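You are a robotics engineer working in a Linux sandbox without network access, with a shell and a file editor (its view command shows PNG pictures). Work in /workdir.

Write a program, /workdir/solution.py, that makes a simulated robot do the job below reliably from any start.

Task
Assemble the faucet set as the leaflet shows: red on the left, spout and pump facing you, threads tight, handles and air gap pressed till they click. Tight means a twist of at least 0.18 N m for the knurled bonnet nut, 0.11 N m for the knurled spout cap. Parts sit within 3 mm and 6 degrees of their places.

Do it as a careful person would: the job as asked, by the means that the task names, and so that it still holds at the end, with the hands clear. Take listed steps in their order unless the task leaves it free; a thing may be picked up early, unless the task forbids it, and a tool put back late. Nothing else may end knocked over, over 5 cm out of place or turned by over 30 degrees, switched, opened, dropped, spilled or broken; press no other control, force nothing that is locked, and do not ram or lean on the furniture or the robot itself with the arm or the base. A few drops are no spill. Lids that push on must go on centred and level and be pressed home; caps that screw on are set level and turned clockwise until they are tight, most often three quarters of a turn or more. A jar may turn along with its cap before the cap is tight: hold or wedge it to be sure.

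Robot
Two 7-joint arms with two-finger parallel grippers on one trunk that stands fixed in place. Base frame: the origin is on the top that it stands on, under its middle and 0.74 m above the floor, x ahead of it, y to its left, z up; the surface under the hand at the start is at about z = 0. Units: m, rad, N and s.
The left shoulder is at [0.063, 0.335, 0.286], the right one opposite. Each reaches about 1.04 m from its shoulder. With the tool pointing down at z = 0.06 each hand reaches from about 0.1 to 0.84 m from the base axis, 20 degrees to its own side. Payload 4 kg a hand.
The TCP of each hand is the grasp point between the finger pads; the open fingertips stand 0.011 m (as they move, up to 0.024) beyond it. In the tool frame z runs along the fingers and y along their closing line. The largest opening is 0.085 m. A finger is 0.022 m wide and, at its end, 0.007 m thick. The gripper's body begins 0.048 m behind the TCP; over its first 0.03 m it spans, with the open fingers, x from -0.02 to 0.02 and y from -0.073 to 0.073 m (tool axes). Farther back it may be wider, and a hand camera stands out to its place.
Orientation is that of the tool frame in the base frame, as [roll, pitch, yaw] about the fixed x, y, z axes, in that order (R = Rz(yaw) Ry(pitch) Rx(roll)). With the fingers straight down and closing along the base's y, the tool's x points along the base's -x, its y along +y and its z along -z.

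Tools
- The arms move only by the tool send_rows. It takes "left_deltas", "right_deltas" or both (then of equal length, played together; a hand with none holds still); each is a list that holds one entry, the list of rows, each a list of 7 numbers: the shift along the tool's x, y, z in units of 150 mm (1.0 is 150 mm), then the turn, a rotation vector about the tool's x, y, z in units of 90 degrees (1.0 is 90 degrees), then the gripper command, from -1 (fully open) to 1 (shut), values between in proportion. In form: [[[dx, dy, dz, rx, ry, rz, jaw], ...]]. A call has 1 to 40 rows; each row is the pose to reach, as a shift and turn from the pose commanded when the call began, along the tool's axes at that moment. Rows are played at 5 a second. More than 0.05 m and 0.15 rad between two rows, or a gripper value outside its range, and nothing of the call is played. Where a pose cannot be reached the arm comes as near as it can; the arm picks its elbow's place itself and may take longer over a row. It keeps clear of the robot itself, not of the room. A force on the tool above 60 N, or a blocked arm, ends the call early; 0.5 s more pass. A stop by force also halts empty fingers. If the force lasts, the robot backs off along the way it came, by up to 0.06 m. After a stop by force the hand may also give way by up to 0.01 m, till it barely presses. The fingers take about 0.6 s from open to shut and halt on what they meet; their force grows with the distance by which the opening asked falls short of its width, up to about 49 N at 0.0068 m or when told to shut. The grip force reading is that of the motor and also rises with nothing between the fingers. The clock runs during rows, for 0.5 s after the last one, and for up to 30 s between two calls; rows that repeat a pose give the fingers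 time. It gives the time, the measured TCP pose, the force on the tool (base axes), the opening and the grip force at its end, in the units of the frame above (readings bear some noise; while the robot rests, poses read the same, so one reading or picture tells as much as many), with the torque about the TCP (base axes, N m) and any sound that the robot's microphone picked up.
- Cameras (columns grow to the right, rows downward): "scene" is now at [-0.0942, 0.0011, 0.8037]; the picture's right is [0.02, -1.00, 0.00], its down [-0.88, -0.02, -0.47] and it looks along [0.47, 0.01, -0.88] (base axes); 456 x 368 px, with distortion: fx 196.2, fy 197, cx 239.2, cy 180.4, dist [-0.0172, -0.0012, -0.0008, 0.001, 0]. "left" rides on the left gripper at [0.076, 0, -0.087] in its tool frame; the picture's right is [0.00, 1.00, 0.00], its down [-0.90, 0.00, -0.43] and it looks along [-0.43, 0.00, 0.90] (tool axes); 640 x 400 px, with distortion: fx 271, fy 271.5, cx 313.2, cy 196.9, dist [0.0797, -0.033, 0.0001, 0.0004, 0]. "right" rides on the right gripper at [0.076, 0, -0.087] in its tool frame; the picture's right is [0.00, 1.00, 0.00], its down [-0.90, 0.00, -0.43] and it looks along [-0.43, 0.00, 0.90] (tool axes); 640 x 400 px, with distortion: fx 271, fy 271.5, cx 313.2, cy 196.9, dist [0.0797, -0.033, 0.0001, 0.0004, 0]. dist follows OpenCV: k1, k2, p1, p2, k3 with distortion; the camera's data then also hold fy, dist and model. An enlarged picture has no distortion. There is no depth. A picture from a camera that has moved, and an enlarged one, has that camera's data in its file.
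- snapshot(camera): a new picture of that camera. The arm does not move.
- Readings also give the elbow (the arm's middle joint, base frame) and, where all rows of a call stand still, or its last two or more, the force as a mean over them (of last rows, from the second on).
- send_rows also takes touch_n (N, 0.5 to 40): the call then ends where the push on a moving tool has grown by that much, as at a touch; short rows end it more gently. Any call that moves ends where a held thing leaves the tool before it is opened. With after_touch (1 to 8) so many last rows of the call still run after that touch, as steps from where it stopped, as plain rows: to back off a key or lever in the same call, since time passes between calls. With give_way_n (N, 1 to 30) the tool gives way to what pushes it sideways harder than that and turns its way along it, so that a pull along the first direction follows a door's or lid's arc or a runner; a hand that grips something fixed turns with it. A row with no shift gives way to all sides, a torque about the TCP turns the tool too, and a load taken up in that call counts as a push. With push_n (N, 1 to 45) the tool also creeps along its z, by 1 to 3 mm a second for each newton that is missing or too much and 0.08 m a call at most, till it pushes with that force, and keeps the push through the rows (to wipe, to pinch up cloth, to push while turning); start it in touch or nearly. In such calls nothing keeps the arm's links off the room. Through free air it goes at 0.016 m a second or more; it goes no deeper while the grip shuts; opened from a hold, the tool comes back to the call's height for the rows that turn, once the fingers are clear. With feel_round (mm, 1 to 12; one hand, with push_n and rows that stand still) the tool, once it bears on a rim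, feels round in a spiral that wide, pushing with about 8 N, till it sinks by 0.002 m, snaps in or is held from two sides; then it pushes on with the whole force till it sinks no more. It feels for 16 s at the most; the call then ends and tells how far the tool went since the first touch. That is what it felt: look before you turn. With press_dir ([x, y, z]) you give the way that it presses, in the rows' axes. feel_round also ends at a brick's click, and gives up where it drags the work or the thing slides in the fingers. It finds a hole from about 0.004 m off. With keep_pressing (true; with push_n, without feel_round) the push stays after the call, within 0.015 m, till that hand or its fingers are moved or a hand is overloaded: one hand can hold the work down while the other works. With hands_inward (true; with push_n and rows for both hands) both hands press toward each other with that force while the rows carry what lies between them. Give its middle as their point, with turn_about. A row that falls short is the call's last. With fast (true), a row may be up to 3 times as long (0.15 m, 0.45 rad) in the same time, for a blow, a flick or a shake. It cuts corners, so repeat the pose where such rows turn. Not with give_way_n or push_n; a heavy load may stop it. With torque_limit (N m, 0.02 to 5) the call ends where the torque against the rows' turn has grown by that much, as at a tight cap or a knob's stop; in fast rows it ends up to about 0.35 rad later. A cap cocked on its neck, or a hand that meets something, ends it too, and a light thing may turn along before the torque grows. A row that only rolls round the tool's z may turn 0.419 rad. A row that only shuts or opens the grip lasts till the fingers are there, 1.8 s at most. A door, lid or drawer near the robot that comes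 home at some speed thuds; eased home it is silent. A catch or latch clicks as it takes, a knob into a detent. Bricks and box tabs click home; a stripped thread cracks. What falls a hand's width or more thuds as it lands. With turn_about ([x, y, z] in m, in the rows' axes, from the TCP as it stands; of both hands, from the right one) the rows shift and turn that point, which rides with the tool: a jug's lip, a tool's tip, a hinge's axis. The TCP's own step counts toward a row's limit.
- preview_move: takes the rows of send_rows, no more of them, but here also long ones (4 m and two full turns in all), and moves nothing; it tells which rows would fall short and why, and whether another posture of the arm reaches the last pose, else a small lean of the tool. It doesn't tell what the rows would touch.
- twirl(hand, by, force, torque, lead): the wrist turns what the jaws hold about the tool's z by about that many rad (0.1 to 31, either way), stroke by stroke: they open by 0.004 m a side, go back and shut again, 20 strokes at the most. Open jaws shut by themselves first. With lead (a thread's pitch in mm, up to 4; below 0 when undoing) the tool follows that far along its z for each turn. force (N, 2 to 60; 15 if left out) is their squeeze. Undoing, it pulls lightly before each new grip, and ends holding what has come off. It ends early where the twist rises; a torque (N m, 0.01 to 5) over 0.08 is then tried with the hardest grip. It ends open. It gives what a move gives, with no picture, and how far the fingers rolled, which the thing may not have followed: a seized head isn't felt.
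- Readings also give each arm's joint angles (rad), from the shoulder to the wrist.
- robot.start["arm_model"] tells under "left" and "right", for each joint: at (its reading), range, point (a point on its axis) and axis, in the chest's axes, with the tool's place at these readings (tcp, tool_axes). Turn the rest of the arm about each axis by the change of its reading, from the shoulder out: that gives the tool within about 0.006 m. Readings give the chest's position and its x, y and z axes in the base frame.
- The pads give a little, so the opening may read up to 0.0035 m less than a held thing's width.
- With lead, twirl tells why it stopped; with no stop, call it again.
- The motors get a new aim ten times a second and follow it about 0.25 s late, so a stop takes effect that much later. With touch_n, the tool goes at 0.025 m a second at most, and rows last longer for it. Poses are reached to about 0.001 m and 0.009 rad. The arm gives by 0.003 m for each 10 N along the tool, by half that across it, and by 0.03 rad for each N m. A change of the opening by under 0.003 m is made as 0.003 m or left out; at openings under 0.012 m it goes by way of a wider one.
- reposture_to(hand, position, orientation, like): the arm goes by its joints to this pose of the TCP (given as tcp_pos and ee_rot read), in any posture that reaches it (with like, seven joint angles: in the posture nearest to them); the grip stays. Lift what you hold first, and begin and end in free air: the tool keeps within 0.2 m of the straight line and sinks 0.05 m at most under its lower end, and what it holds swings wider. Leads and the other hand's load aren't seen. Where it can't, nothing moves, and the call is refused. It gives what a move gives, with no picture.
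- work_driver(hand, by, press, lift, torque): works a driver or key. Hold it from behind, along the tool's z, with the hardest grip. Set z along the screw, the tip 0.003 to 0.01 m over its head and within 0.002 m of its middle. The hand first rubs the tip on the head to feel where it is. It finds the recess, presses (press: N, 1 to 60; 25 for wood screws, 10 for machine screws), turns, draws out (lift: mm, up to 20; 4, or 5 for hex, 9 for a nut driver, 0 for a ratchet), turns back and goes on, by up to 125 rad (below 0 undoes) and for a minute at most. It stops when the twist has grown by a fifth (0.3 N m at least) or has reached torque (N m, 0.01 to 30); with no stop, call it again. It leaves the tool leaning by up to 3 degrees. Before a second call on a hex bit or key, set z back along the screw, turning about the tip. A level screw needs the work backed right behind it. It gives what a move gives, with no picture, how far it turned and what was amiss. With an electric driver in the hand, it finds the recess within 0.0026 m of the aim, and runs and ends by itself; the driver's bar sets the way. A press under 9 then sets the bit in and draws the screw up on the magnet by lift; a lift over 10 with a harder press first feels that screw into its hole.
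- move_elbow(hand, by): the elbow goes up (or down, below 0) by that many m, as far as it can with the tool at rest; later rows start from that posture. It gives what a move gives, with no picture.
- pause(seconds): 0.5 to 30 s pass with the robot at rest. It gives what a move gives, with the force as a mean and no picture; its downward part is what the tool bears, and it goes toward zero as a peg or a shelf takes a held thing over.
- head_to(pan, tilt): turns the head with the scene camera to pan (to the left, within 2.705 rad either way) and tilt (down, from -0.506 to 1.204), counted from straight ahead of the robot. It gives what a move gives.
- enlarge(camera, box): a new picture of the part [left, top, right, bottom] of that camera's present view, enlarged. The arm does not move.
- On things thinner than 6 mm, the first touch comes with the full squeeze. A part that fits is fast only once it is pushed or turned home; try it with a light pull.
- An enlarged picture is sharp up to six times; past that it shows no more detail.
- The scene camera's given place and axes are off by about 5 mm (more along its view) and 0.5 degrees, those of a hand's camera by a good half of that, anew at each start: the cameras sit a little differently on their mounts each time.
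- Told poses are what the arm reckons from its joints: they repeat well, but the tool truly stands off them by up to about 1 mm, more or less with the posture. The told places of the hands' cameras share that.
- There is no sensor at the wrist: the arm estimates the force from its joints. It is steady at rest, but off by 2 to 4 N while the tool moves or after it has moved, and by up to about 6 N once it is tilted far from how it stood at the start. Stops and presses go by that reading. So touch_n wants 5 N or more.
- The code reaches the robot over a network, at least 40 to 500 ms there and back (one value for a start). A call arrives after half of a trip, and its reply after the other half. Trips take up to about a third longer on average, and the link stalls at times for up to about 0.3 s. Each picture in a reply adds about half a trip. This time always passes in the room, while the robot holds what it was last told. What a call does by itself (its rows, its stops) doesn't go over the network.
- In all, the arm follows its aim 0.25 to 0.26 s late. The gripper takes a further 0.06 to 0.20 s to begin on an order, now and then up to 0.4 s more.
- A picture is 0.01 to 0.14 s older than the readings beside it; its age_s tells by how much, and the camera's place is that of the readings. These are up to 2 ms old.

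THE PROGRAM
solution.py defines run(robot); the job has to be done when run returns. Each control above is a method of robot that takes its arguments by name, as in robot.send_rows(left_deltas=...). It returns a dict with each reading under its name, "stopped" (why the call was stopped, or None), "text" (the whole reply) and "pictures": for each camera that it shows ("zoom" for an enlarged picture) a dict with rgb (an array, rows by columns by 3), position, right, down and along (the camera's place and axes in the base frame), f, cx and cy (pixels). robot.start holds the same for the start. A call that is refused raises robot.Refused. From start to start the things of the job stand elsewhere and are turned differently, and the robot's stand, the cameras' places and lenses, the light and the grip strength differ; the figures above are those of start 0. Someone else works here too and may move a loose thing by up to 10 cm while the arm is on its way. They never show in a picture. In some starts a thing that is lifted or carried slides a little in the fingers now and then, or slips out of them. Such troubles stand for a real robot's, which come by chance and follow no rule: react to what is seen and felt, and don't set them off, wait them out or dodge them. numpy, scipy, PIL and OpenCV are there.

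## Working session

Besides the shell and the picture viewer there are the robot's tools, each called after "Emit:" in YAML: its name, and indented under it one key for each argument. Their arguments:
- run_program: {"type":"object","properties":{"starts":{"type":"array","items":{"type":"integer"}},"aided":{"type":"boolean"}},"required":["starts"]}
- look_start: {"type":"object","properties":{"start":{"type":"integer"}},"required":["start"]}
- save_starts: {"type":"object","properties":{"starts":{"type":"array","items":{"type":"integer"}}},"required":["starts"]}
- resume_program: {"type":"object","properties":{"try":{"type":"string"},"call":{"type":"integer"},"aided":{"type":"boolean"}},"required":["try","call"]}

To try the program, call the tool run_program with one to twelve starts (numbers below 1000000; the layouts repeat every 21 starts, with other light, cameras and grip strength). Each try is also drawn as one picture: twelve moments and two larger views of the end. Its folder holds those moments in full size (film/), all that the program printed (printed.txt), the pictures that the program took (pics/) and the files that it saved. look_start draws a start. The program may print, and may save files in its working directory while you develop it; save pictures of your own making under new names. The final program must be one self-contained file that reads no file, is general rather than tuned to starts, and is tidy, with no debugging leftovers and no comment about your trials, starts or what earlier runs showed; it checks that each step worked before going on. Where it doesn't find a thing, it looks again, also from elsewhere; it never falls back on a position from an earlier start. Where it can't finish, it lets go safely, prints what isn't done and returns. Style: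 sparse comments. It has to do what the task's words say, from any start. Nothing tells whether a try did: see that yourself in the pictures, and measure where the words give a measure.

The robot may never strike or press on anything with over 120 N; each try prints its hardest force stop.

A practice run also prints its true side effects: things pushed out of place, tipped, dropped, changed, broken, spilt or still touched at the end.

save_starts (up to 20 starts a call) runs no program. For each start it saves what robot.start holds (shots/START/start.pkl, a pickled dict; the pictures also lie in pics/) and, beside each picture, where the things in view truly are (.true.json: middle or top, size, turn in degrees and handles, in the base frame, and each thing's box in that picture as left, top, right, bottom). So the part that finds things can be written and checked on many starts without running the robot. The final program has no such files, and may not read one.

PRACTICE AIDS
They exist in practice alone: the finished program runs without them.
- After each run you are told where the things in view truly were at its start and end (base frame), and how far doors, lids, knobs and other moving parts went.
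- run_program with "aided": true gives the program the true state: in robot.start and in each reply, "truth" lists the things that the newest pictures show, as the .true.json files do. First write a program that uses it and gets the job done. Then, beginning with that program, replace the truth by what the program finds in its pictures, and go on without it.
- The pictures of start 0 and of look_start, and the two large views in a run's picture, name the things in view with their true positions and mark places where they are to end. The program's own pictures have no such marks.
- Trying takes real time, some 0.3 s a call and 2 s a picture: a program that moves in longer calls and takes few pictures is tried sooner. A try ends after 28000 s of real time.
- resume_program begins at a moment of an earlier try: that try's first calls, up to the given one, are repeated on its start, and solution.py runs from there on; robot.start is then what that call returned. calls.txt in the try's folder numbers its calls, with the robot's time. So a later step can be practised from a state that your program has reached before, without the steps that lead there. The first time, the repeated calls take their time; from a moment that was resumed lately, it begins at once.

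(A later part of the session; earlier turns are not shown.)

Emit:
run_program:
  starts: [27,35,37,31,38,30,23,39,29,28,24,21]
  aided: true

```text
start 27: the program ran to its end; ended at 0 s after 0 calls; force stops 0; side effects: none; picture: runs/012_start27/film.png
truly, at the start (base frame, m): hot cartridge middle [0.29, 0.447, 0.032], turned 19.0 degrees; cold cartridge middle [0.457, -0.101, 0.032], turned 113.0 degrees; deck plate middle [0.456, 0.103, 0.01], turned -88.0 degrees; swivel spout middle [0.436, -0.335, 0.056], turned -90.0 degrees; soap pump collar middle [0.202, 0.206, 0.018], turned 27.0 degrees; soap pump middle [0.505, 0.487, 0.009], turned 64.0 degrees; knurled bonnet nut middle [0.197, 0.282, 0.009], turned -115.0 degrees; hot faucet handle middle [0.472, 0.317, 0.034], turned 90.0 degrees; knurled bonnet nut middle [0.275, -0.405, 0.009], turned -114.0 degrees; cold faucet handle middle [0.435, -0.218, 0.034], turned 106.0 degrees; knurled spout cap middle [0.178, -0.391, 0.012], turned -168.0 degrees; air gap cap middle [0.396, 0.555, 0.009], turned -21.0 degrees; air gap cover middle [0.239, -0.289, 0.023], turned 123.0 degrees; leaflet middle [0.607, -0.004, 0.133], turned -91.0 degrees
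truly, at the end (base frame, m): hot cartridge middle [0.29, 0.447, 0.032], turned 19.0 degrees; cold cartridge middle [0.457, -0.101, 0.032], turned 113.0 degrees; deck plate middle [0.456, 0.103, 0.01], turned -88.0 degrees; swivel spout middle [0.436, -0.335, 0.056], turned -90.0 degrees; soap pump collar middle [0.202, 0.206, 0.018], turned 27.0 degrees; soap pump middle [0.505, 0.487, 0.009], turned 64.0 degrees; knurled bonnet nut middle [0.197, 0.282, 0.009], turned -115.0 degrees; hot faucet handle middle [0.472, 0.317, 0.034], turned 90.0 degrees; knurled bonnet nut middle [0.275, -0.405, 0.009], turned -114.0 degrees; cold faucet handle middle [0.435, -0.218, 0.034], turned 106.0 degrees; knurled spout cap middle [0.178, -0.391, 0.012], turned -168.0 degrees; air gap cap middle [0.396, 0.555, 0.009], turned -21.0 degrees; air gap cover middle [0.239, -0.289, 0.023], turned 123.0 degrees; leaflet middle [0.607, -0.004, 0.133], turned -91.0 degrees
rn (np.abs(apply(inv(self.pose), points)[..., :2]) < np.array([0.44, 0.64]) - margin).all(-1)
                         ~~~^^^^^^^^^^^
  File "solution.py", line 52, in inv
    return pose(-T[:3, 3] @ T[:3, :3], T[:3, :3].T)
                 ~^^^^^^^
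TypeError: 'NoneType' object is not subscriptable

real 1 sim 0 ['hot cartridge', 'cold cartridge', 'deck plate', 'hot bonnet nut', 'cold bonnet nut', 'spout', 'spout cap', 'hot handle', 'cold handle', 'air gap cap', 'pump collar', 'air gap cover', 'soap pump']

start 35: the program ran to its end; ended at 0 s after 0 calls; force stops 0; side effects: none; picture: runs/012_start35/film.png
truly, at the start (base frame, m): cold cartridge middle [0.328, -0.341, 0.032], turned 170.0 degrees; deck plate middle [0.121, 0.107, 0.01], turned -98.0 degrees; swivel spout middle [0.386, -0.185, 0.056], turned -90.0 degrees; soap pump collar middle [0.497, 0.613, 0.018], turned -54.0 degrees; soap pump middle [0.463, 0.516, 0.009], turned 92.0 degrees; knurled bonnet nut middle [0.285, 0.679, 0.009], turned 72.0 degrees; hot faucet handle middle [0.43, 0.411, 0.034], turned 127.0 degrees; knurled bonnet nut middle [0.24, -0.356, 0.009], turned 135.0 degrees; cold faucet handle middle [0.43, -0.058, 0.034], turned -26.0 degrees; knurled spout cap middle [0.153, -0.103, 0.012], turned 145.0 degrees; air gap cap middle [0.152, 0.339, 0.009], turned -169.0 degrees; air gap cover middle [0.613, -0.047, 0.023], turned 3.0 degrees; leaflet middle [0.603, 0.22, 0.133], turned -92.0 degrees; pocket screw box middle [0.45, 0.76, 0.038], turned 5.0 degrees
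truly, at the end (base frame, m): cold cartridge middle [0.328, -0.341, 0.032], turned 170.0 degrees; deck plate middle [0.121, 0.107, 0.01], turned -98.0 degrees; swivel spout middle [0.386, -0.185, 0.056], turned -90.0 degrees; soap pump collar middle [0.497, 0.613, 0.018], turned -54.0 degrees; soap pump middle [0.463, 0.516, 0.009], turned 92.0 degrees; knurled bonnet nut middle [0.285, 0.679, 0.009], turned 72.0 degrees; hot faucet handle middle [0.43, 0.411, 0.034], turned 127.0 degrees; knurled bonnet nut middle [0.24, -0.356, 0.009], turned 135.0 degrees; cold faucet handle middle [0.43, -0.058, 0.034], turned -26.0 degrees; knurled spout cap middle [0.153, -0.103, 0.012], turned 145.0 degrees; air gap cap middle [0.152, 0.339, 0.009], turned -169.0 degrees; air gap cover middle [0.613, -0.047, 0.023], turned 3.0 degrees; leaflet middle [0.603, 0.22, 0.133], turned -92.0 degrees; pocket screw box middle [0.45, 0.76, 0.038], turned 5.0 degrees
rn (np.abs(apply(inv(self.pose), points)[..., :2]) < np.array([0.44, 0.64]) - margin).all(-1)
                         ~~~^^^^^^^^^^^
  File "solution.py", line 52, in inv
    return pose(-T[:3, 3] @ T[:3, :3], T[:3, :3].T)
                 ~^^^^^^^
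TypeError: 'NoneType' object is not subscriptable

real 0 sim 0 ['hot cartridge', 'cold cartridge', 'deck plate', 'hot bonnet nut', 'cold bonnet nut', 'spout', 'spout cap', 'hot handle', 'cold handle', 'air gap cap', 'pump collar', 'air gap cover', 'soap pump']

start 37: the program ran to its end; ended at 0 s after 0 calls; force stops 0; side effects: none; picture: runs/012_start37/film.png
truly, at the start (base frame, m): hot cartridge middle [0.319, 0.462, 0.032], turned -55.0 degrees; cold cartridge middle [0.102, -0.191, 0.032], turned -18.0 degrees; deck plate middle [0.209, 0.066, 0.01], turned -102.0 degrees; swivel spout middle [0.436, -0.285, 0.056], turned -90.0 degrees; soap pump collar middle [0.251, 0.491, 0.018], turned 86.0 degrees; soap pump middle [0.494, 0.456, 0.009], turned -54.0 degrees; knurled bonnet nut middle [0.219, 0.361, 0.009], turned -70.0 degrees; hot faucet handle middle [0.464, 0.259, 0.034], turned 13.0 degrees; knurled bonnet nut middle [0.256, -0.425, 0.009], turned -142.0 degrees; cold faucet handle middle [0.461, -0.144, 0.034], turned 10.0 degrees; knurled spout cap middle [0.376, -0.175, 0.012], turned -101.0 degrees; air gap cap middle [0.326, 0.574, 0.009], turned 69.0 degrees; air gap cover middle [0.242, -0.35, 0.023], turned 7.0 degrees; leaflet middle [0.662, 0.059, 0.133], turned -79.0 degrees
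truly, at the end (base frame, m): hot cartridge middle [0.319, 0.462, 0.032], turned -55.0 degrees; cold cartridge middle [0.102, -0.191, 0.032], turned -18.0 degrees; deck plate middle [0.209, 0.066, 0.01], turned -102.0 degrees; swivel spout middle [0.436, -0.285, 0.056], turned -90.0 degrees; soap pump collar middle [0.251, 0.491, 0.018], turned 86.0 degrees; soap pump middle [0.494, 0.456, 0.009], turned -54.0 degrees; knurled bonnet nut middle [0.219, 0.361, 0.009], turned -70.0 degrees; hot faucet handle middle [0.464, 0.259, 0.034], turned 13.0 degrees; knurled bonnet nut middle [0.256, -0.425, 0.009], turned -142.0 degrees; cold faucet handle middle [0.461, -0.144, 0.034], turned 10.0 degrees; knurled spout cap middle [0.376, -0.175, 0.012], turned -101.0 degrees; air gap cap middle [0.326, 0.574, 0.009], turned 69.0 degrees; air gap cover middle [0.242, -0.35, 0.023], turned 7.0 degrees; leaflet middle [0.662, 0.059, 0.133], turned -79.0 degrees
rn (np.abs(apply(inv(self.pose), points)[..., :2]) < np.array([0.44, 0.64]) - margin).all(-1)
                         ~~~^^^^^^^^^^^
  File "solution.py", line 52, in inv
    return pose(-T[:3, 3] @ T[:3, :3], T[:3, :3].T)
                 ~^^^^^^^
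TypeError: 'NoneType' object is not subscriptable

real 0 sim 0 ['hot cartridge', 'cold cartridge', 'deck plate', 'hot bonnet nut', 'cold bonnet nut', 'spout', 'spout cap', 'hot handle', 'cold handle', 'air gap cap', 'pump collar', 'air gap cover', 'soap pump']

start 31: the program ran to its end; ended at 0 s after 0 calls; force stops 0; side effects: none; picture: runs/012_start31/film.png
truly, at the start (base frame, m): hot cartridge middle [0.225, 0.331, 0.032], turned 32.0 degrees; cold cartridge middle [0.221, -0.34, 0.032], turned -45.0 degrees; deck plate middle [0.23, -0.04, 0.01], turned 51.0 degrees; swivel spout middle [0.436, -0.385, 0.056], turned -90.0 degrees; soap pump collar middle [0.355, 0.502, 0.018], turned -10.0 degrees; soap pump middle [0.479, 0.538, 0.009], turned -90.0 degrees; knurled bonnet nut middle [0.097, 0.16, 0.009], turned 136.0 degrees; hot faucet handle middle [0.587, 0.313, 0.034], turned -121.0 degrees; knurled bonnet nut middle [0.225, -0.262, 0.009], turned 122.0 degrees; cold faucet handle middle [0.446, -0.263, 0.034], turned -176.0 degrees; knurled spout cap middle [0.59, -0.28, 0.012], turned 60.0 degrees; air gap cap middle [0.609, 0.464, 0.009], turned -51.0 degrees; air gap cover middle [0.358, -0.522, 0.023], turned 89.0 degrees
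truly, at the end (base frame, m): hot cartridge middle [0.225, 0.331, 0.032], turned 32.0 degrees; cold cartridge middle [0.221, -0.34, 0.032], turned -45.0 degrees; deck plate middle [0.23, -0.04, 0.01], turned 51.0 degrees; swivel spout middle [0.436, -0.385, 0.056], turned -90.0 degrees; soap pump collar middle [0.355, 0.502, 0.018], turned -10.0 degrees; soap pump middle [0.479, 0.538, 0.009], turned -90.0 degrees; knurled bonnet nut middle [0.097, 0.16, 0.009], turned 136.0 degrees; hot faucet handle middle [0.587, 0.313, 0.034], turned -121.0 degrees; knurled bonnet nut middle [0.225, -0.262, 0.009], turned 122.0 degrees; cold faucet handle middle [0.446, -0.263, 0.034], turned -176.0 degrees; knurled spout cap middle [0.59, -0.28, 0.012], turned 60.0 degrees; air gap cap middle [0.609, 0.464, 0.009], turned -51.0 degrees; air gap cover middle [0.358, -0.522, 0.023], turned 89.0 degrees
rn (np.abs(apply(inv(self.pose), points)[..., :2]) < np.array([0.44, 0.64]) - margin).all(-1)
                         ~~~^^^^^^^^^^^
  File "solution.py", line 52, in inv
    return pose(-T[:3, 3] @ T[:3, :3], T[:3, :3].T)
                 ~^^^^^^^
TypeError: 'NoneType' object is not subscriptable

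real 0 sim 0 ['hot cartridge', 'cold cartridge', 'deck plate', 'hot bonnet nut', 'cold bonnet nut', 'spout', 'spout cap', 'hot handle', 'cold handle', 'air gap cap', 'pump collar', 'air gap cover', 'soap pump']

start 38: the program ran to its end; ended at 0 s after 0 calls; force stops 0; side effects: none; picture: runs/012_start38/film.png
truly, at the start (base frame, m): hot cartridge middle [0.509, 0.3, 0.032], turned -9.0 degrees; cold cartridge middle [0.409, -0.257, 0.032], turned -13.0 degrees; deck plate middle [0.166, -0.143, 0.01], turned -136.0 degrees; swivel spout middle [0.386, -0.435, 0.056], turned -90.0 degrees; soap pump collar middle [0.137, 0.053, 0.018], turned -102.0 degrees; soap pump middle [0.463, 0.361, 0.009], turned 108.0 degrees; knurled bonnet nut middle [0.403, -0.014, 0.009], turned 47.0 degrees; hot faucet handle middle [0.523, 0.197, 0.034], turned -111.0 degrees; knurled bonnet nut middle [0.46, -0.167, 0.009], turned -8.0 degrees; cold faucet handle middle [0.423, -0.337, 0.034], turned -115.0 degrees; knurled spout cap middle [0.163, -0.456, 0.012], turned -93.0 degrees; air gap cap middle [0.343, 0.213, 0.009], turned -14.0 degrees; air gap cover middle [0.317, -0.553, 0.023], turned 134.0 degrees; leaflet middle [0.622, -0.111, 0.133], turned -98.0 degrees
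truly, at the end (base frame, m): hot cartridge middle [0.509, 0.3, 0.032], turned -9.0 degrees; cold cartridge middle [0.409, -0.257, 0.032], turned -13.0 degrees; deck plate middle [0.166, -0.143, 0.01], turned -136.0 degrees; swivel spout middle [0.386, -0.435, 0.056], turned -90.0 degrees; soap pump collar middle [0.137, 0.053, 0.018], turned -102.0 degrees; soap pump middle [0.463, 0.361, 0.009], turned 108.0 degrees; knurled bonnet nut middle [0.403, -0.014, 0.009], turned 47.0 degrees; hot faucet handle middle [0.523, 0.197, 0.034], turned -111.0 degrees; knurled bonnet nut middle [0.46, -0.167, 0.009], turned -8.0 degrees; cold faucet handle middle [0.423, -0.337, 0.034], turned -115.0 degrees; knurled spout cap middle [0.163, -0.456, 0.012], turned -93.0 degrees; air gap cap middle [0.343, 0.213, 0.009], turned -14.0 degrees; air gap cover middle [0.317, -0.553, 0.023], turned 134.0 degrees; leaflet middle [0.622, -0.111, 0.133], turned -98.0 degrees
rn (np.abs(apply(inv(self.pose), points)[..., :2]) < np.array([0.44, 0.64]) - margin).all(-1)
                         ~~~^^^^^^^^^^^
  File "solution.py", line 52, in inv
    return pose(-T[:3, 3] @ T[:3, :3], T[:3, :3].T)
                 ~^^^^^^^
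TypeError: 'NoneType' object is not subscriptable

real 0 sim 0 ['hot cartridge', 'cold cartridge', 'deck plate', 'hot bonnet nut', 'cold bonnet nut', 'spout', 'spout cap', 'hot handle', 'cold handle', 'air gap cap', 'pump collar', 'air gap cover', 'soap pump']

start 30: the program ran to its end; ended at 0 s after 0 calls; force stops 0; side effects: none; picture: runs/012_start30/film.png
truly, at the start (base frame, m): hot cartridge middle [0.494, 0.261, 0.032], turned -22.0 degrees; cold cartridge middle [0.472, -0.18, 0.032], turned -178.0 degrees; deck plate middle [0.139, 0.085, 0.01], turned -65.0 degrees; swivel spout middle [0.436, -0.335, 0.056], turned -90.0 degrees; soap pump collar middle [0.401, 0.403, 0.02], turned -20.0 degrees; soap pump middle [0.512, 0.489, 0.009], turned 153.0 degrees; hot faucet handle middle [0.405, 0.317, 0.034], turned -91.0 degrees; knurled bonnet nut middle [0.238, -0.16, 0.009], turned 162.0 degrees; cold faucet handle middle [0.495, -0.25, 0.034], turned -92.0 degrees; knurled spout cap middle [0.487, -0.112, 0.012], turned -118.0 degrees; air gap cap middle [0.164, 0.395, 0.009], turned 0.0 degrees; air gap cover middle [0.23, -0.293, 0.023], turned 142.0 degrees; leaflet middle [0.672, 0.024, 0.133], turned -98.0 degrees
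truly, at the end (base frame, m): hot cartridge middle [0.494, 0.261, 0.032], turned -22.0 degrees; cold cartridge middle [0.472, -0.18, 0.032], turned -178.0 degrees; deck plate middle [0.139, 0.085, 0.01], turned -65.0 degrees; swivel spout middle [0.436, -0.335, 0.056], turned -90.0 degrees; soap pump collar middle [0.401, 0.403, 0.02], turned -20.0 degrees; soap pump middle [0.512, 0.489, 0.009], turned 153.0 degrees; hot faucet handle middle [0.405, 0.317, 0.034], turned -91.0 degrees; knurled bonnet nut middle [0.238, -0.16, 0.009], turned 162.0 degrees; cold faucet handle middle [0.495, -0.25, 0.034], turned -92.0 degrees; knurled spout cap middle [0.487, -0.112, 0.012], turned -118.0 degrees; air gap cap middle [0.164, 0.395, 0.009], turned 0.0 degrees; air gap cover middle [0.23, -0.293, 0.023], turned 142.0 degrees; leaflet middle [0.672, 0.024, 0.133], turned -98.0 degrees
rn (np.abs(apply(inv(self.pose), points)[..., :2]) < np.array([0.44, 0.64]) - margin).all(-1)
                         ~~~^^^^^^^^^^^
  File "solution.py", line 52, in inv
    return pose(-T[:3, 3] @ T[:3, :3], T[:3, :3].T)
                 ~^^^^^^^
TypeError: 'NoneType' object is not subscriptable

real 0 sim 0 ['hot cartridge', 'cold cartridge', 'deck plate', 'hot bonnet nut', 'cold bonnet nut', 'spout', 'spout cap', 'hot handle', 'cold handle', 'air gap cap', 'pump collar', 'air gap cover', 'soap pump']

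start 23: the program ran to its end; ended at 0 s after 0 calls; force stops 0; side effects: none; picture: runs/012_start23/film.png
truly, at the start (base frame, m): hot cartridge middle [0.261, 0.059, 0.032], turned 86.0 degrees; cold cartridge middle [0.491, -0.577, 0.032], turned -38.0 degrees; deck plate middle [0.224, -0.105, 0.01], turned -81.0 degrees; swivel spout middle [0.436, -0.485, 0.056], turned -90.0 degrees; soap pump collar middle [0.212, 0.268, 0.018], turned -80.0 degrees; soap pump middle [0.475, 0.292, 0.009], turned 126.0 degrees; knurled bonnet nut middle [0.372, 0.47, 0.009], turned -79.0 degrees; hot faucet handle middle [0.473, 0.174, 0.034], turned 159.0 degrees; knurled bonnet nut middle [0.112, -0.216, 0.009], turned -10.0 degrees; cold faucet handle middle [0.492, -0.354, 0.034], turned -1.0 degrees; knurled spout cap middle [0.389, -0.6, 0.012], turned -74.0 degrees; air gap cap middle [0.422, 0.356, 0.009], turned 38.0 degrees; air gap cover middle [0.191, -0.335, 0.023], turned 20.0 degrees; leaflet middle [0.673, -0.196, 0.133], turned -98.0 degrees
truly, at the end (base frame, m): hot cartridge middle [0.261, 0.059, 0.032], turned 86.0 degrees; cold cartridge middle [0.491, -0.577, 0.032], turned -38.0 degrees; deck plate middle [0.224, -0.105, 0.01], turned -81.0 degrees; swivel spout middle [0.436, -0.485, 0.056], turned -90.0 degrees; soap pump collar middle [0.212, 0.268, 0.018], turned -80.0 degrees; soap pump middle [0.475, 0.292, 0.009], turned 126.0 degrees; knurled bonnet nut middle [0.372, 0.47, 0.009], turned -79.0 degrees; hot faucet handle middle [0.473, 0.174, 0.034], turned 159.0 degrees; knurled bonnet nut middle [0.112, -0.216, 0.009], turned -10.0 degrees; cold faucet handle middle [0.492, -0.354, 0.034], turned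 -1.0 degrees; knurled spout cap middle [0.389, -0.6, 0.012], turned -74.0 degrees; air gap cap middle [0.422, 0.356, 0.009], turned 38.0 degrees; air gap cover middle [0.191, -0.335, 0.023], turned 20.0 degrees; leaflet middle [0.673, -0.196, 0.133], turned -98.0 degrees
rn (np.abs(apply(inv(self.pose), points)[..., :2]) < np.array([0.44, 0.64]) - margin).all(-1)
                         ~~~^^^^^^^^^^^
  File "solution.py", line 52, in inv
    return pose(-T[:3, 3] @ T[:3, :3], T[:3, :3].T)
                 ~^^^^^^^
TypeError: 'NoneType' object is not subscriptable

real 0 sim 0 ['hot cartridge', 'cold cartridge', 'deck plate', 'hot bonnet nut', 'cold bonnet nut', 'spout', 'spout cap', 'hot handle', 'cold handle', 'air gap cap', 'pump collar', 'air gap cover', 'soap pump']

start 39: the program ran to its end; ended at 0 s after 0 calls; force stops 0; side effects: none; picture: runs/012_start39/film.png
truly, at the start (base frame, m): hot cartridge middle [0.149, 0.615, 0.032], turned -132.0 degrees; cold cartridge middle [0.203, -0.134, 0.032], turned 135.0 degrees; deck plate middle [0.111, 0.028, 0.01], turned 80.0 degrees; swivel spout middle [0.386, -0.185, 0.056], turned -90.0 degrees; soap pump collar middle [0.53, 0.497, 0.018], turned 177.0 degrees; soap pump middle [0.444, 0.67, 0.009], turned -6.0 degrees; knurled bonnet nut middle [0.162, 0.453, 0.009], turned 125.0 degrees; hot faucet handle middle [0.381, 0.482, 0.034], turned -51.0 degrees; knurled bonnet nut middle [0.591, -0.167, 0.009], turned -92.0 degrees; cold faucet handle middle [0.467, -0.096, 0.034], turned -61.0 degrees; knurled spout cap middle [0.374, -0.251, 0.012], turned -177.0 degrees; air gap cap middle [0.558, 0.561, 0.009], turned 152.0 degrees; air gap cover middle [0.203, -0.038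, 0.023], turned 171.0 degrees; leaflet middle [0.558, 0.188, 0.133], turned -105.0 degrees
truly, at the end (base frame, m): hot cartridge middle [0.149, 0.615, 0.032], turned -132.0 degrees; cold cartridge middle [0.203, -0.134, 0.032], turned 135.0 degrees; deck plate middle [0.111, 0.028, 0.01], turned 80.0 degrees; swivel spout middle [0.386, -0.185, 0.056], turned -90.0 degrees; soap pump collar middle [0.53, 0.497, 0.018], turned 177.0 degrees; soap pump middle [0.444, 0.67, 0.009], turned -6.0 degrees; knurled bonnet nut middle [0.162, 0.453, 0.009], turned 125.0 degrees; hot faucet handle middle [0.381, 0.482, 0.034], turned -51.0 degrees; knurled bonnet nut middle [0.591, -0.167, 0.009], turned -92.0 degrees; cold faucet handle middle [0.467, -0.096, 0.034], turned -61.0 degrees; knurled spout cap middle [0.374, -0.251, 0.012], turned -177.0 degrees; air gap cap middle [0.558, 0.561, 0.009], turned 152.0 degrees; air gap cover middle [0.203, -0.038, 0.023], turned 171.0 degrees; leaflet middle [0.558, 0.188, 0.133], turned -105.0 degrees
rn (np.abs(apply(inv(self.pose), points)[..., :2]) < np.array([0.44, 0.64]) - margin).all(-1)
                         ~~~^^^^^^^^^^^
  File "solution.py", line 52, in inv
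    return pose(-T[:3, 3] @ T[:3, :3], T[:3, :3].T)
                 ~^^^^^^^
TypeError: 'NoneType' object is not subscriptable

real 0 sim 0 ['hot cartridge', 'cold cartridge', 'deck plate', 'hot bonnet nut', 'cold bonnet nut', 'spout', 'spout cap', 'hot handle', 'cold handle', 'air gap cap', 'pump collar', 'air gap cover', 'soap pump']

start 29: the program ran to its end; ended at 0 s after 0 calls; force stops 0; side effects: none; picture: runs/012_start29/film.png
truly, at the start (base frame, m): hot cartridge middle [0.159, 0.214, 0.032], turned -177.0 degrees; cold cartridge middle [0.556, -0.067, 0.032], turned -49.0 degrees; deck plate middle [0.192, 0.403, 0.01], turned 72.0 degrees; swivel spout middle [0.436, -0.185, 0.056], turned -90.0 degrees; soap pump collar middle [0.577, 0.557, 0.018], turned 85.0 degrees; soap pump middle [0.722, 0.71, 0.009], turned -78.0 degrees; knurled bonnet nut middle [0.301, 0.719, 0.009], turned -35.0 degrees; hot faucet handle middle [0.512, 0.472, 0.034], turned -52.0 degrees; knurled bonnet nut middle [0.501, 0.156, 0.009], turned 22.0 degrees; cold faucet handle middle [0.495, -0.09, 0.034], turned -90.0 degrees; knurled spout cap middle [0.453, 0.034, 0.012], turned -157.0 degrees; air gap cap middle [0.374, 0.489, 0.009], turned 115.0 degrees; air gap cover middle [0.232, -0.016, 0.023], turned 174.0 degrees; leaflet middle [0.639, 0.2, 0.133], turned -90.0 degrees
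truly, at the end (base frame, m): hot cartridge middle [0.159, 0.214, 0.032], turned -177.0 degrees; cold cartridge middle [0.556, -0.067, 0.032], turned -49.0 degrees; deck plate middle [0.192, 0.403, 0.01], turned 72.0 degrees; swivel spout middle [0.436, -0.185, 0.056], turned -90.0 degrees; soap pump collar middle [0.577, 0.557, 0.018], turned 85.0 degrees; soap pump middle [0.722, 0.71, 0.009], turned -78.0 degrees; knurled bonnet nut middle [0.301, 0.719, 0.009], turned -35.0 degrees; hot faucet handle middle [0.512, 0.472, 0.034], turned -52.0 degrees; knurled bonnet nut middle [0.501, 0.156, 0.009], turned 22.0 degrees; cold faucet handle middle [0.495, -0.09, 0.034], turned -90.0 degrees; knurled spout cap middle [0.453, 0.034, 0.012], turned -157.0 degrees; air gap cap middle [0.374, 0.489, 0.009], turned 115.0 degrees; air gap cover middle [0.232, -0.016, 0.023], turned 174.0 degrees; leaflet middle [0.639, 0.2, 0.133], turned -90.0 degrees
rn (np.abs(apply(inv(self.pose), points)[..., :2]) < np.array([0.44, 0.64]) - margin).all(-1)
                         ~~~^^^^^^^^^^^
  File "solution.py", line 52, in inv
    return pose(-T[:3, 3] @ T[:3, :3], T[:3, :3].T)
                 ~^^^^^^^
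TypeError: 'NoneType' object is not subscriptable

real 0 sim 0 ['hot cartridge', 'cold cartridge', 'deck plate', 'hot bonnet nut', 'cold bonnet nut', 'spout', 'spout cap', 'hot handle', 'cold handle', 'air gap cap', 'pump collar', 'air gap cover', 'soap pump']

start 28: the program ran to its end; ended at 0 s after 0 calls; force stops 0; side effects: none; picture: runs/012_start28/film.png
truly, at the start (base frame, m): hot cartridge middle [0.184, 0.05, 0.032], turned -1.0 degrees; cold cartridge middle [0.476, -0.285, 0.032], turned 126.0 degrees; deck plate middle [0.182, -0.111, 0.01], turned -93.0 degrees; swivel spout middle [0.386, -0.435, 0.056], turned -90.0 degrees; soap pump collar middle [0.075, 0.214, 0.018], turned -45.0 degrees; soap pump middle [0.462, 0.389, 0.009], turned 158.0 degrees; knurled bonnet nut middle [0.22, 0.441, 0.009], turned 45.0 degrees; hot faucet handle middle [0.375, 0.25, 0.034], turned -123.0 degrees; knurled bonnet nut middle [0.372, -0.499, 0.009], turned 48.0 degrees; cold faucet handle middle [0.461, -0.207, 0.034], turned 37.0 degrees; knurled spout cap middle [0.422, -0.367, 0.012], turned -134.0 degrees; air gap cap middle [0.087, 0.042, 0.009], turned -144.0 degrees; air gap cover middle [0.566, -0.445, 0.023], turned -123.0 degrees; leaflet middle [0.628, -0.018, 0.133], turned -88.0 degrees
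truly, at the end (base frame, m): hot cartridge middle [0.184, 0.05, 0.032], turned -1.0 degrees; cold cartridge middle [0.476, -0.285, 0.032], turned 126.0 degrees; deck plate middle [0.182, -0.111, 0.01], turned -93.0 degrees; swivel spout middle [0.386, -0.435, 0.056], turned -90.0 degrees; soap pump collar middle [0.075, 0.214, 0.018], turned -45.0 degrees; soap pump middle [0.462, 0.389, 0.009], turned 158.0 degrees; knurled bonnet nut middle [0.22, 0.441, 0.009], turned 45.0 degrees; hot faucet handle middle [0.375, 0.25, 0.034], turned -123.0 degrees; knurled bonnet nut middle [0.372, -0.499, 0.009], turned 48.0 degrees; cold faucet handle middle [0.461, -0.207, 0.034], turned 37.0 degrees; knurled spout cap middle [0.422, -0.367, 0.012], turned -134.0 degrees; air gap cap middle [0.087, 0.042, 0.009], turned -144.0 degrees; air gap cover middle [0.566, -0.445, 0.023], turned -123.0 degrees; leaflet middle [0.628, -0.018, 0.133], turned -88.0 degrees
rn (np.abs(apply(inv(self.pose), points)[..., :2]) < np.array([0.44, 0.64]) - margin).all(-1)
                         ~~~^^^^^^^^^^^
  File "solution.py", line 52, in inv
    return pose(-T[:3, 3] @ T[:3, :3], T[:3, :3].T)
                 ~^^^^^^^
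TypeError: 'NoneType' object is not subscriptable

real 0 sim 0 ['hot cartridge', 'cold cartridge', 'deck plate', 'hot bonnet nut', 'cold bonnet nut', 'spout', 'spout cap', 'hot handle', 'cold handle', 'air gap cap', 'pump collar', 'air gap cover', 'soap pump']

start 24: the program ran to its end; ended at 0 s after 0 calls; force stops 0; side effects: none; picture: runs/012_start24/film.png
truly, at the start (base frame, m): hot cartridge middle [0.222, 0.248, 0.032], turned -68.0 degrees; cold cartridge middle [0.221, -0.231, 0.032], turned 65.0 degrees; deck plate middle [0.224, 0.071, 0.01], turned -86.0 degrees; swivel spout middle [0.436, -0.335, 0.056], turned -90.0 degrees; soap pump middle [0.47, 0.435, 0.058], turned -90.0 degrees; knurled bonnet nut middle [0.273, 0.6, 0.009], turned -144.0 degrees; hot faucet handle middle [0.421, 0.339, 0.034], turned 54.0 degrees; knurled bonnet nut middle [0.464, 0.058, 0.009], turned -3.0 degrees; cold faucet handle middle [0.443, -0.197, 0.034], turned -109.0 degrees; knurled spout cap middle [0.069, -0.161, 0.012], turned -148.0 degrees; air gap cap middle [0.402, 0.574, 0.009], turned 11.0 degrees; air gap cover middle [0.165, -0.156, 0.023], turned 55.0 degrees; leaflet middle [0.685, 0.052, 0.133], turned -90.0 degrees
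truly, at the end (base frame, m): hot cartridge middle [0.222, 0.248, 0.032], turned -68.0 degrees; cold cartridge middle [0.221, -0.231, 0.032], turned 65.0 degrees; deck plate middle [0.224, 0.071, 0.01], turned -86.0 degrees; swivel spout middle [0.436, -0.335, 0.056], turned -90.0 degrees; soap pump middle [0.47, 0.435, 0.058], turned -90.0 degrees; knurled bonnet nut middle [0.273, 0.6, 0.009], turned -144.0 degrees; hot faucet handle middle [0.421, 0.339, 0.034], turned 54.0 degrees; knurled bonnet nut middle [0.464, 0.058, 0.009], turned -3.0 degrees; cold faucet handle middle [0.443, -0.197, 0.034], turned -109.0 degrees; knurled spout cap middle [0.069, -0.161, 0.012], turned -148.0 degrees; air gap cap middle [0.402, 0.574, 0.009], turned 11.0 degrees; air gap cover middle [0.165, -0.156, 0.023], turned 55.0 degrees; leaflet middle [0.685, 0.052, 0.133], turned -90.0 degrees
rn (np.abs(apply(inv(self.pose), points)[..., :2]) < np.array([0.44, 0.64]) - margin).all(-1)
                         ~~~^^^^^^^^^^^
  File "solution.py", line 52, in inv
    return pose(-T[:3, 3] @ T[:3, :3], T[:3, :3].T)
                 ~^^^^^^^
TypeError: 'NoneType' object is not subscriptable

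real 1 sim 0 ['hot cartridge', 'cold cartridge', 'deck plate', 'hot bonnet nut', 'cold bonnet nut', 'spout', 'spout cap', 'hot handle', 'cold handle', 'air gap cap', 'pump collar', 'air gap cover', 'soap pump']

start 21: the program ran to its end; ended at 0 s after 0 calls; force stops 0; side effects: none; picture: runs/012_start21/film.png
truly, at the start (base frame, m): hot cartridge middle [0.541, 0.514, 0.032], turned 137.0 degrees; cold cartridge middle [0.184, -0.298, 0.032], turned -27.0 degrees; deck plate middle [0.13, -0.099, 0.01], turned -82.0 degrees; swivel spout middle [0.436, -0.335, 0.056], turned -90.0 degrees; soap pump collar middle [0.145, 0.205, 0.018], turned -131.0 degrees; soap pump middle [0.494, 0.234, 0.009], turned -170.0 degrees; knurled bonnet nut middle [0.257, 0.38, 0.009], turned -17.0 degrees; hot faucet handle middle [0.461, 0.232, 0.034], turned 53.0 degrees; knurled bonnet nut middle [0.477, -0.119, 0.009], turned -177.0 degrees; cold faucet handle middle [0.602, -0.223, 0.034], turned -175.0 degrees; knurled spout cap middle [0.629, -0.384, 0.012], turned 103.0 degrees; air gap cap middle [0.209, 0.309, 0.009], turned -9.0 degrees; air gap cover middle [0.336, -0.498, 0.023], turned 6.0 degrees; leaflet middle [0.65, 0.102, 0.133], turned -84.0 degrees
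truly, at the end (base frame, m): hot cartridge middle [0.541, 0.514, 0.032], turned 137.0 degrees; cold cartridge middle [0.184, -0.298, 0.032], turned -27.0 degrees; deck plate middle [0.13, -0.099, 0.01], turned -82.0 degrees; swivel spout middle [0.436, -0.335, 0.056], turned -90.0 degrees; soap pump collar middle [0.145, 0.205, 0.018], turned -131.0 degrees; soap pump middle [0.494, 0.234, 0.009], turned -170.0 degrees; knurled bonnet nut middle [0.257, 0.38, 0.009], turned -17.0 degrees; hot faucet handle middle [0.461, 0.232, 0.034], turned 53.0 degrees; knurled bonnet nut middle [0.477, -0.119, 0.009], turned -177.0 degrees; cold faucet handle middle [0.602, -0.223, 0.034], turned -175.0 degrees; knurled spout cap middle [0.629, -0.384, 0.012], turned 103.0 degrees; air gap cap middle [0.209, 0.309, 0.009], turned -9.0 degrees; air gap cover middle [0.336, -0.498, 0.023], turned 6.0 degrees; leaflet middle [0.65, 0.102, 0.133], turned -84.0 degrees
rn (np.abs(apply(inv(self.pose), points)[..., :2]) < np.array([0.44, 0.64]) - margin).all(-1)
                         ~~~^^^^^^^^^^^
  File "solution.py", line 52, in inv
    return pose(-T[:3, 3] @ T[:3, :3], T[:3, :3].T)
                 ~^^^^^^^
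TypeError: 'NoneType' object is not subscriptable

real 1 sim 0 ['hot cartridge', 'cold cartridge', 'deck plate', 'hot bonnet nut', 'cold bonnet nut', 'spout', 'spout cap', 'hot handle', 'cold handle', 'air gap cap', 'pump collar', 'air gap cover', 'soap pump']
```

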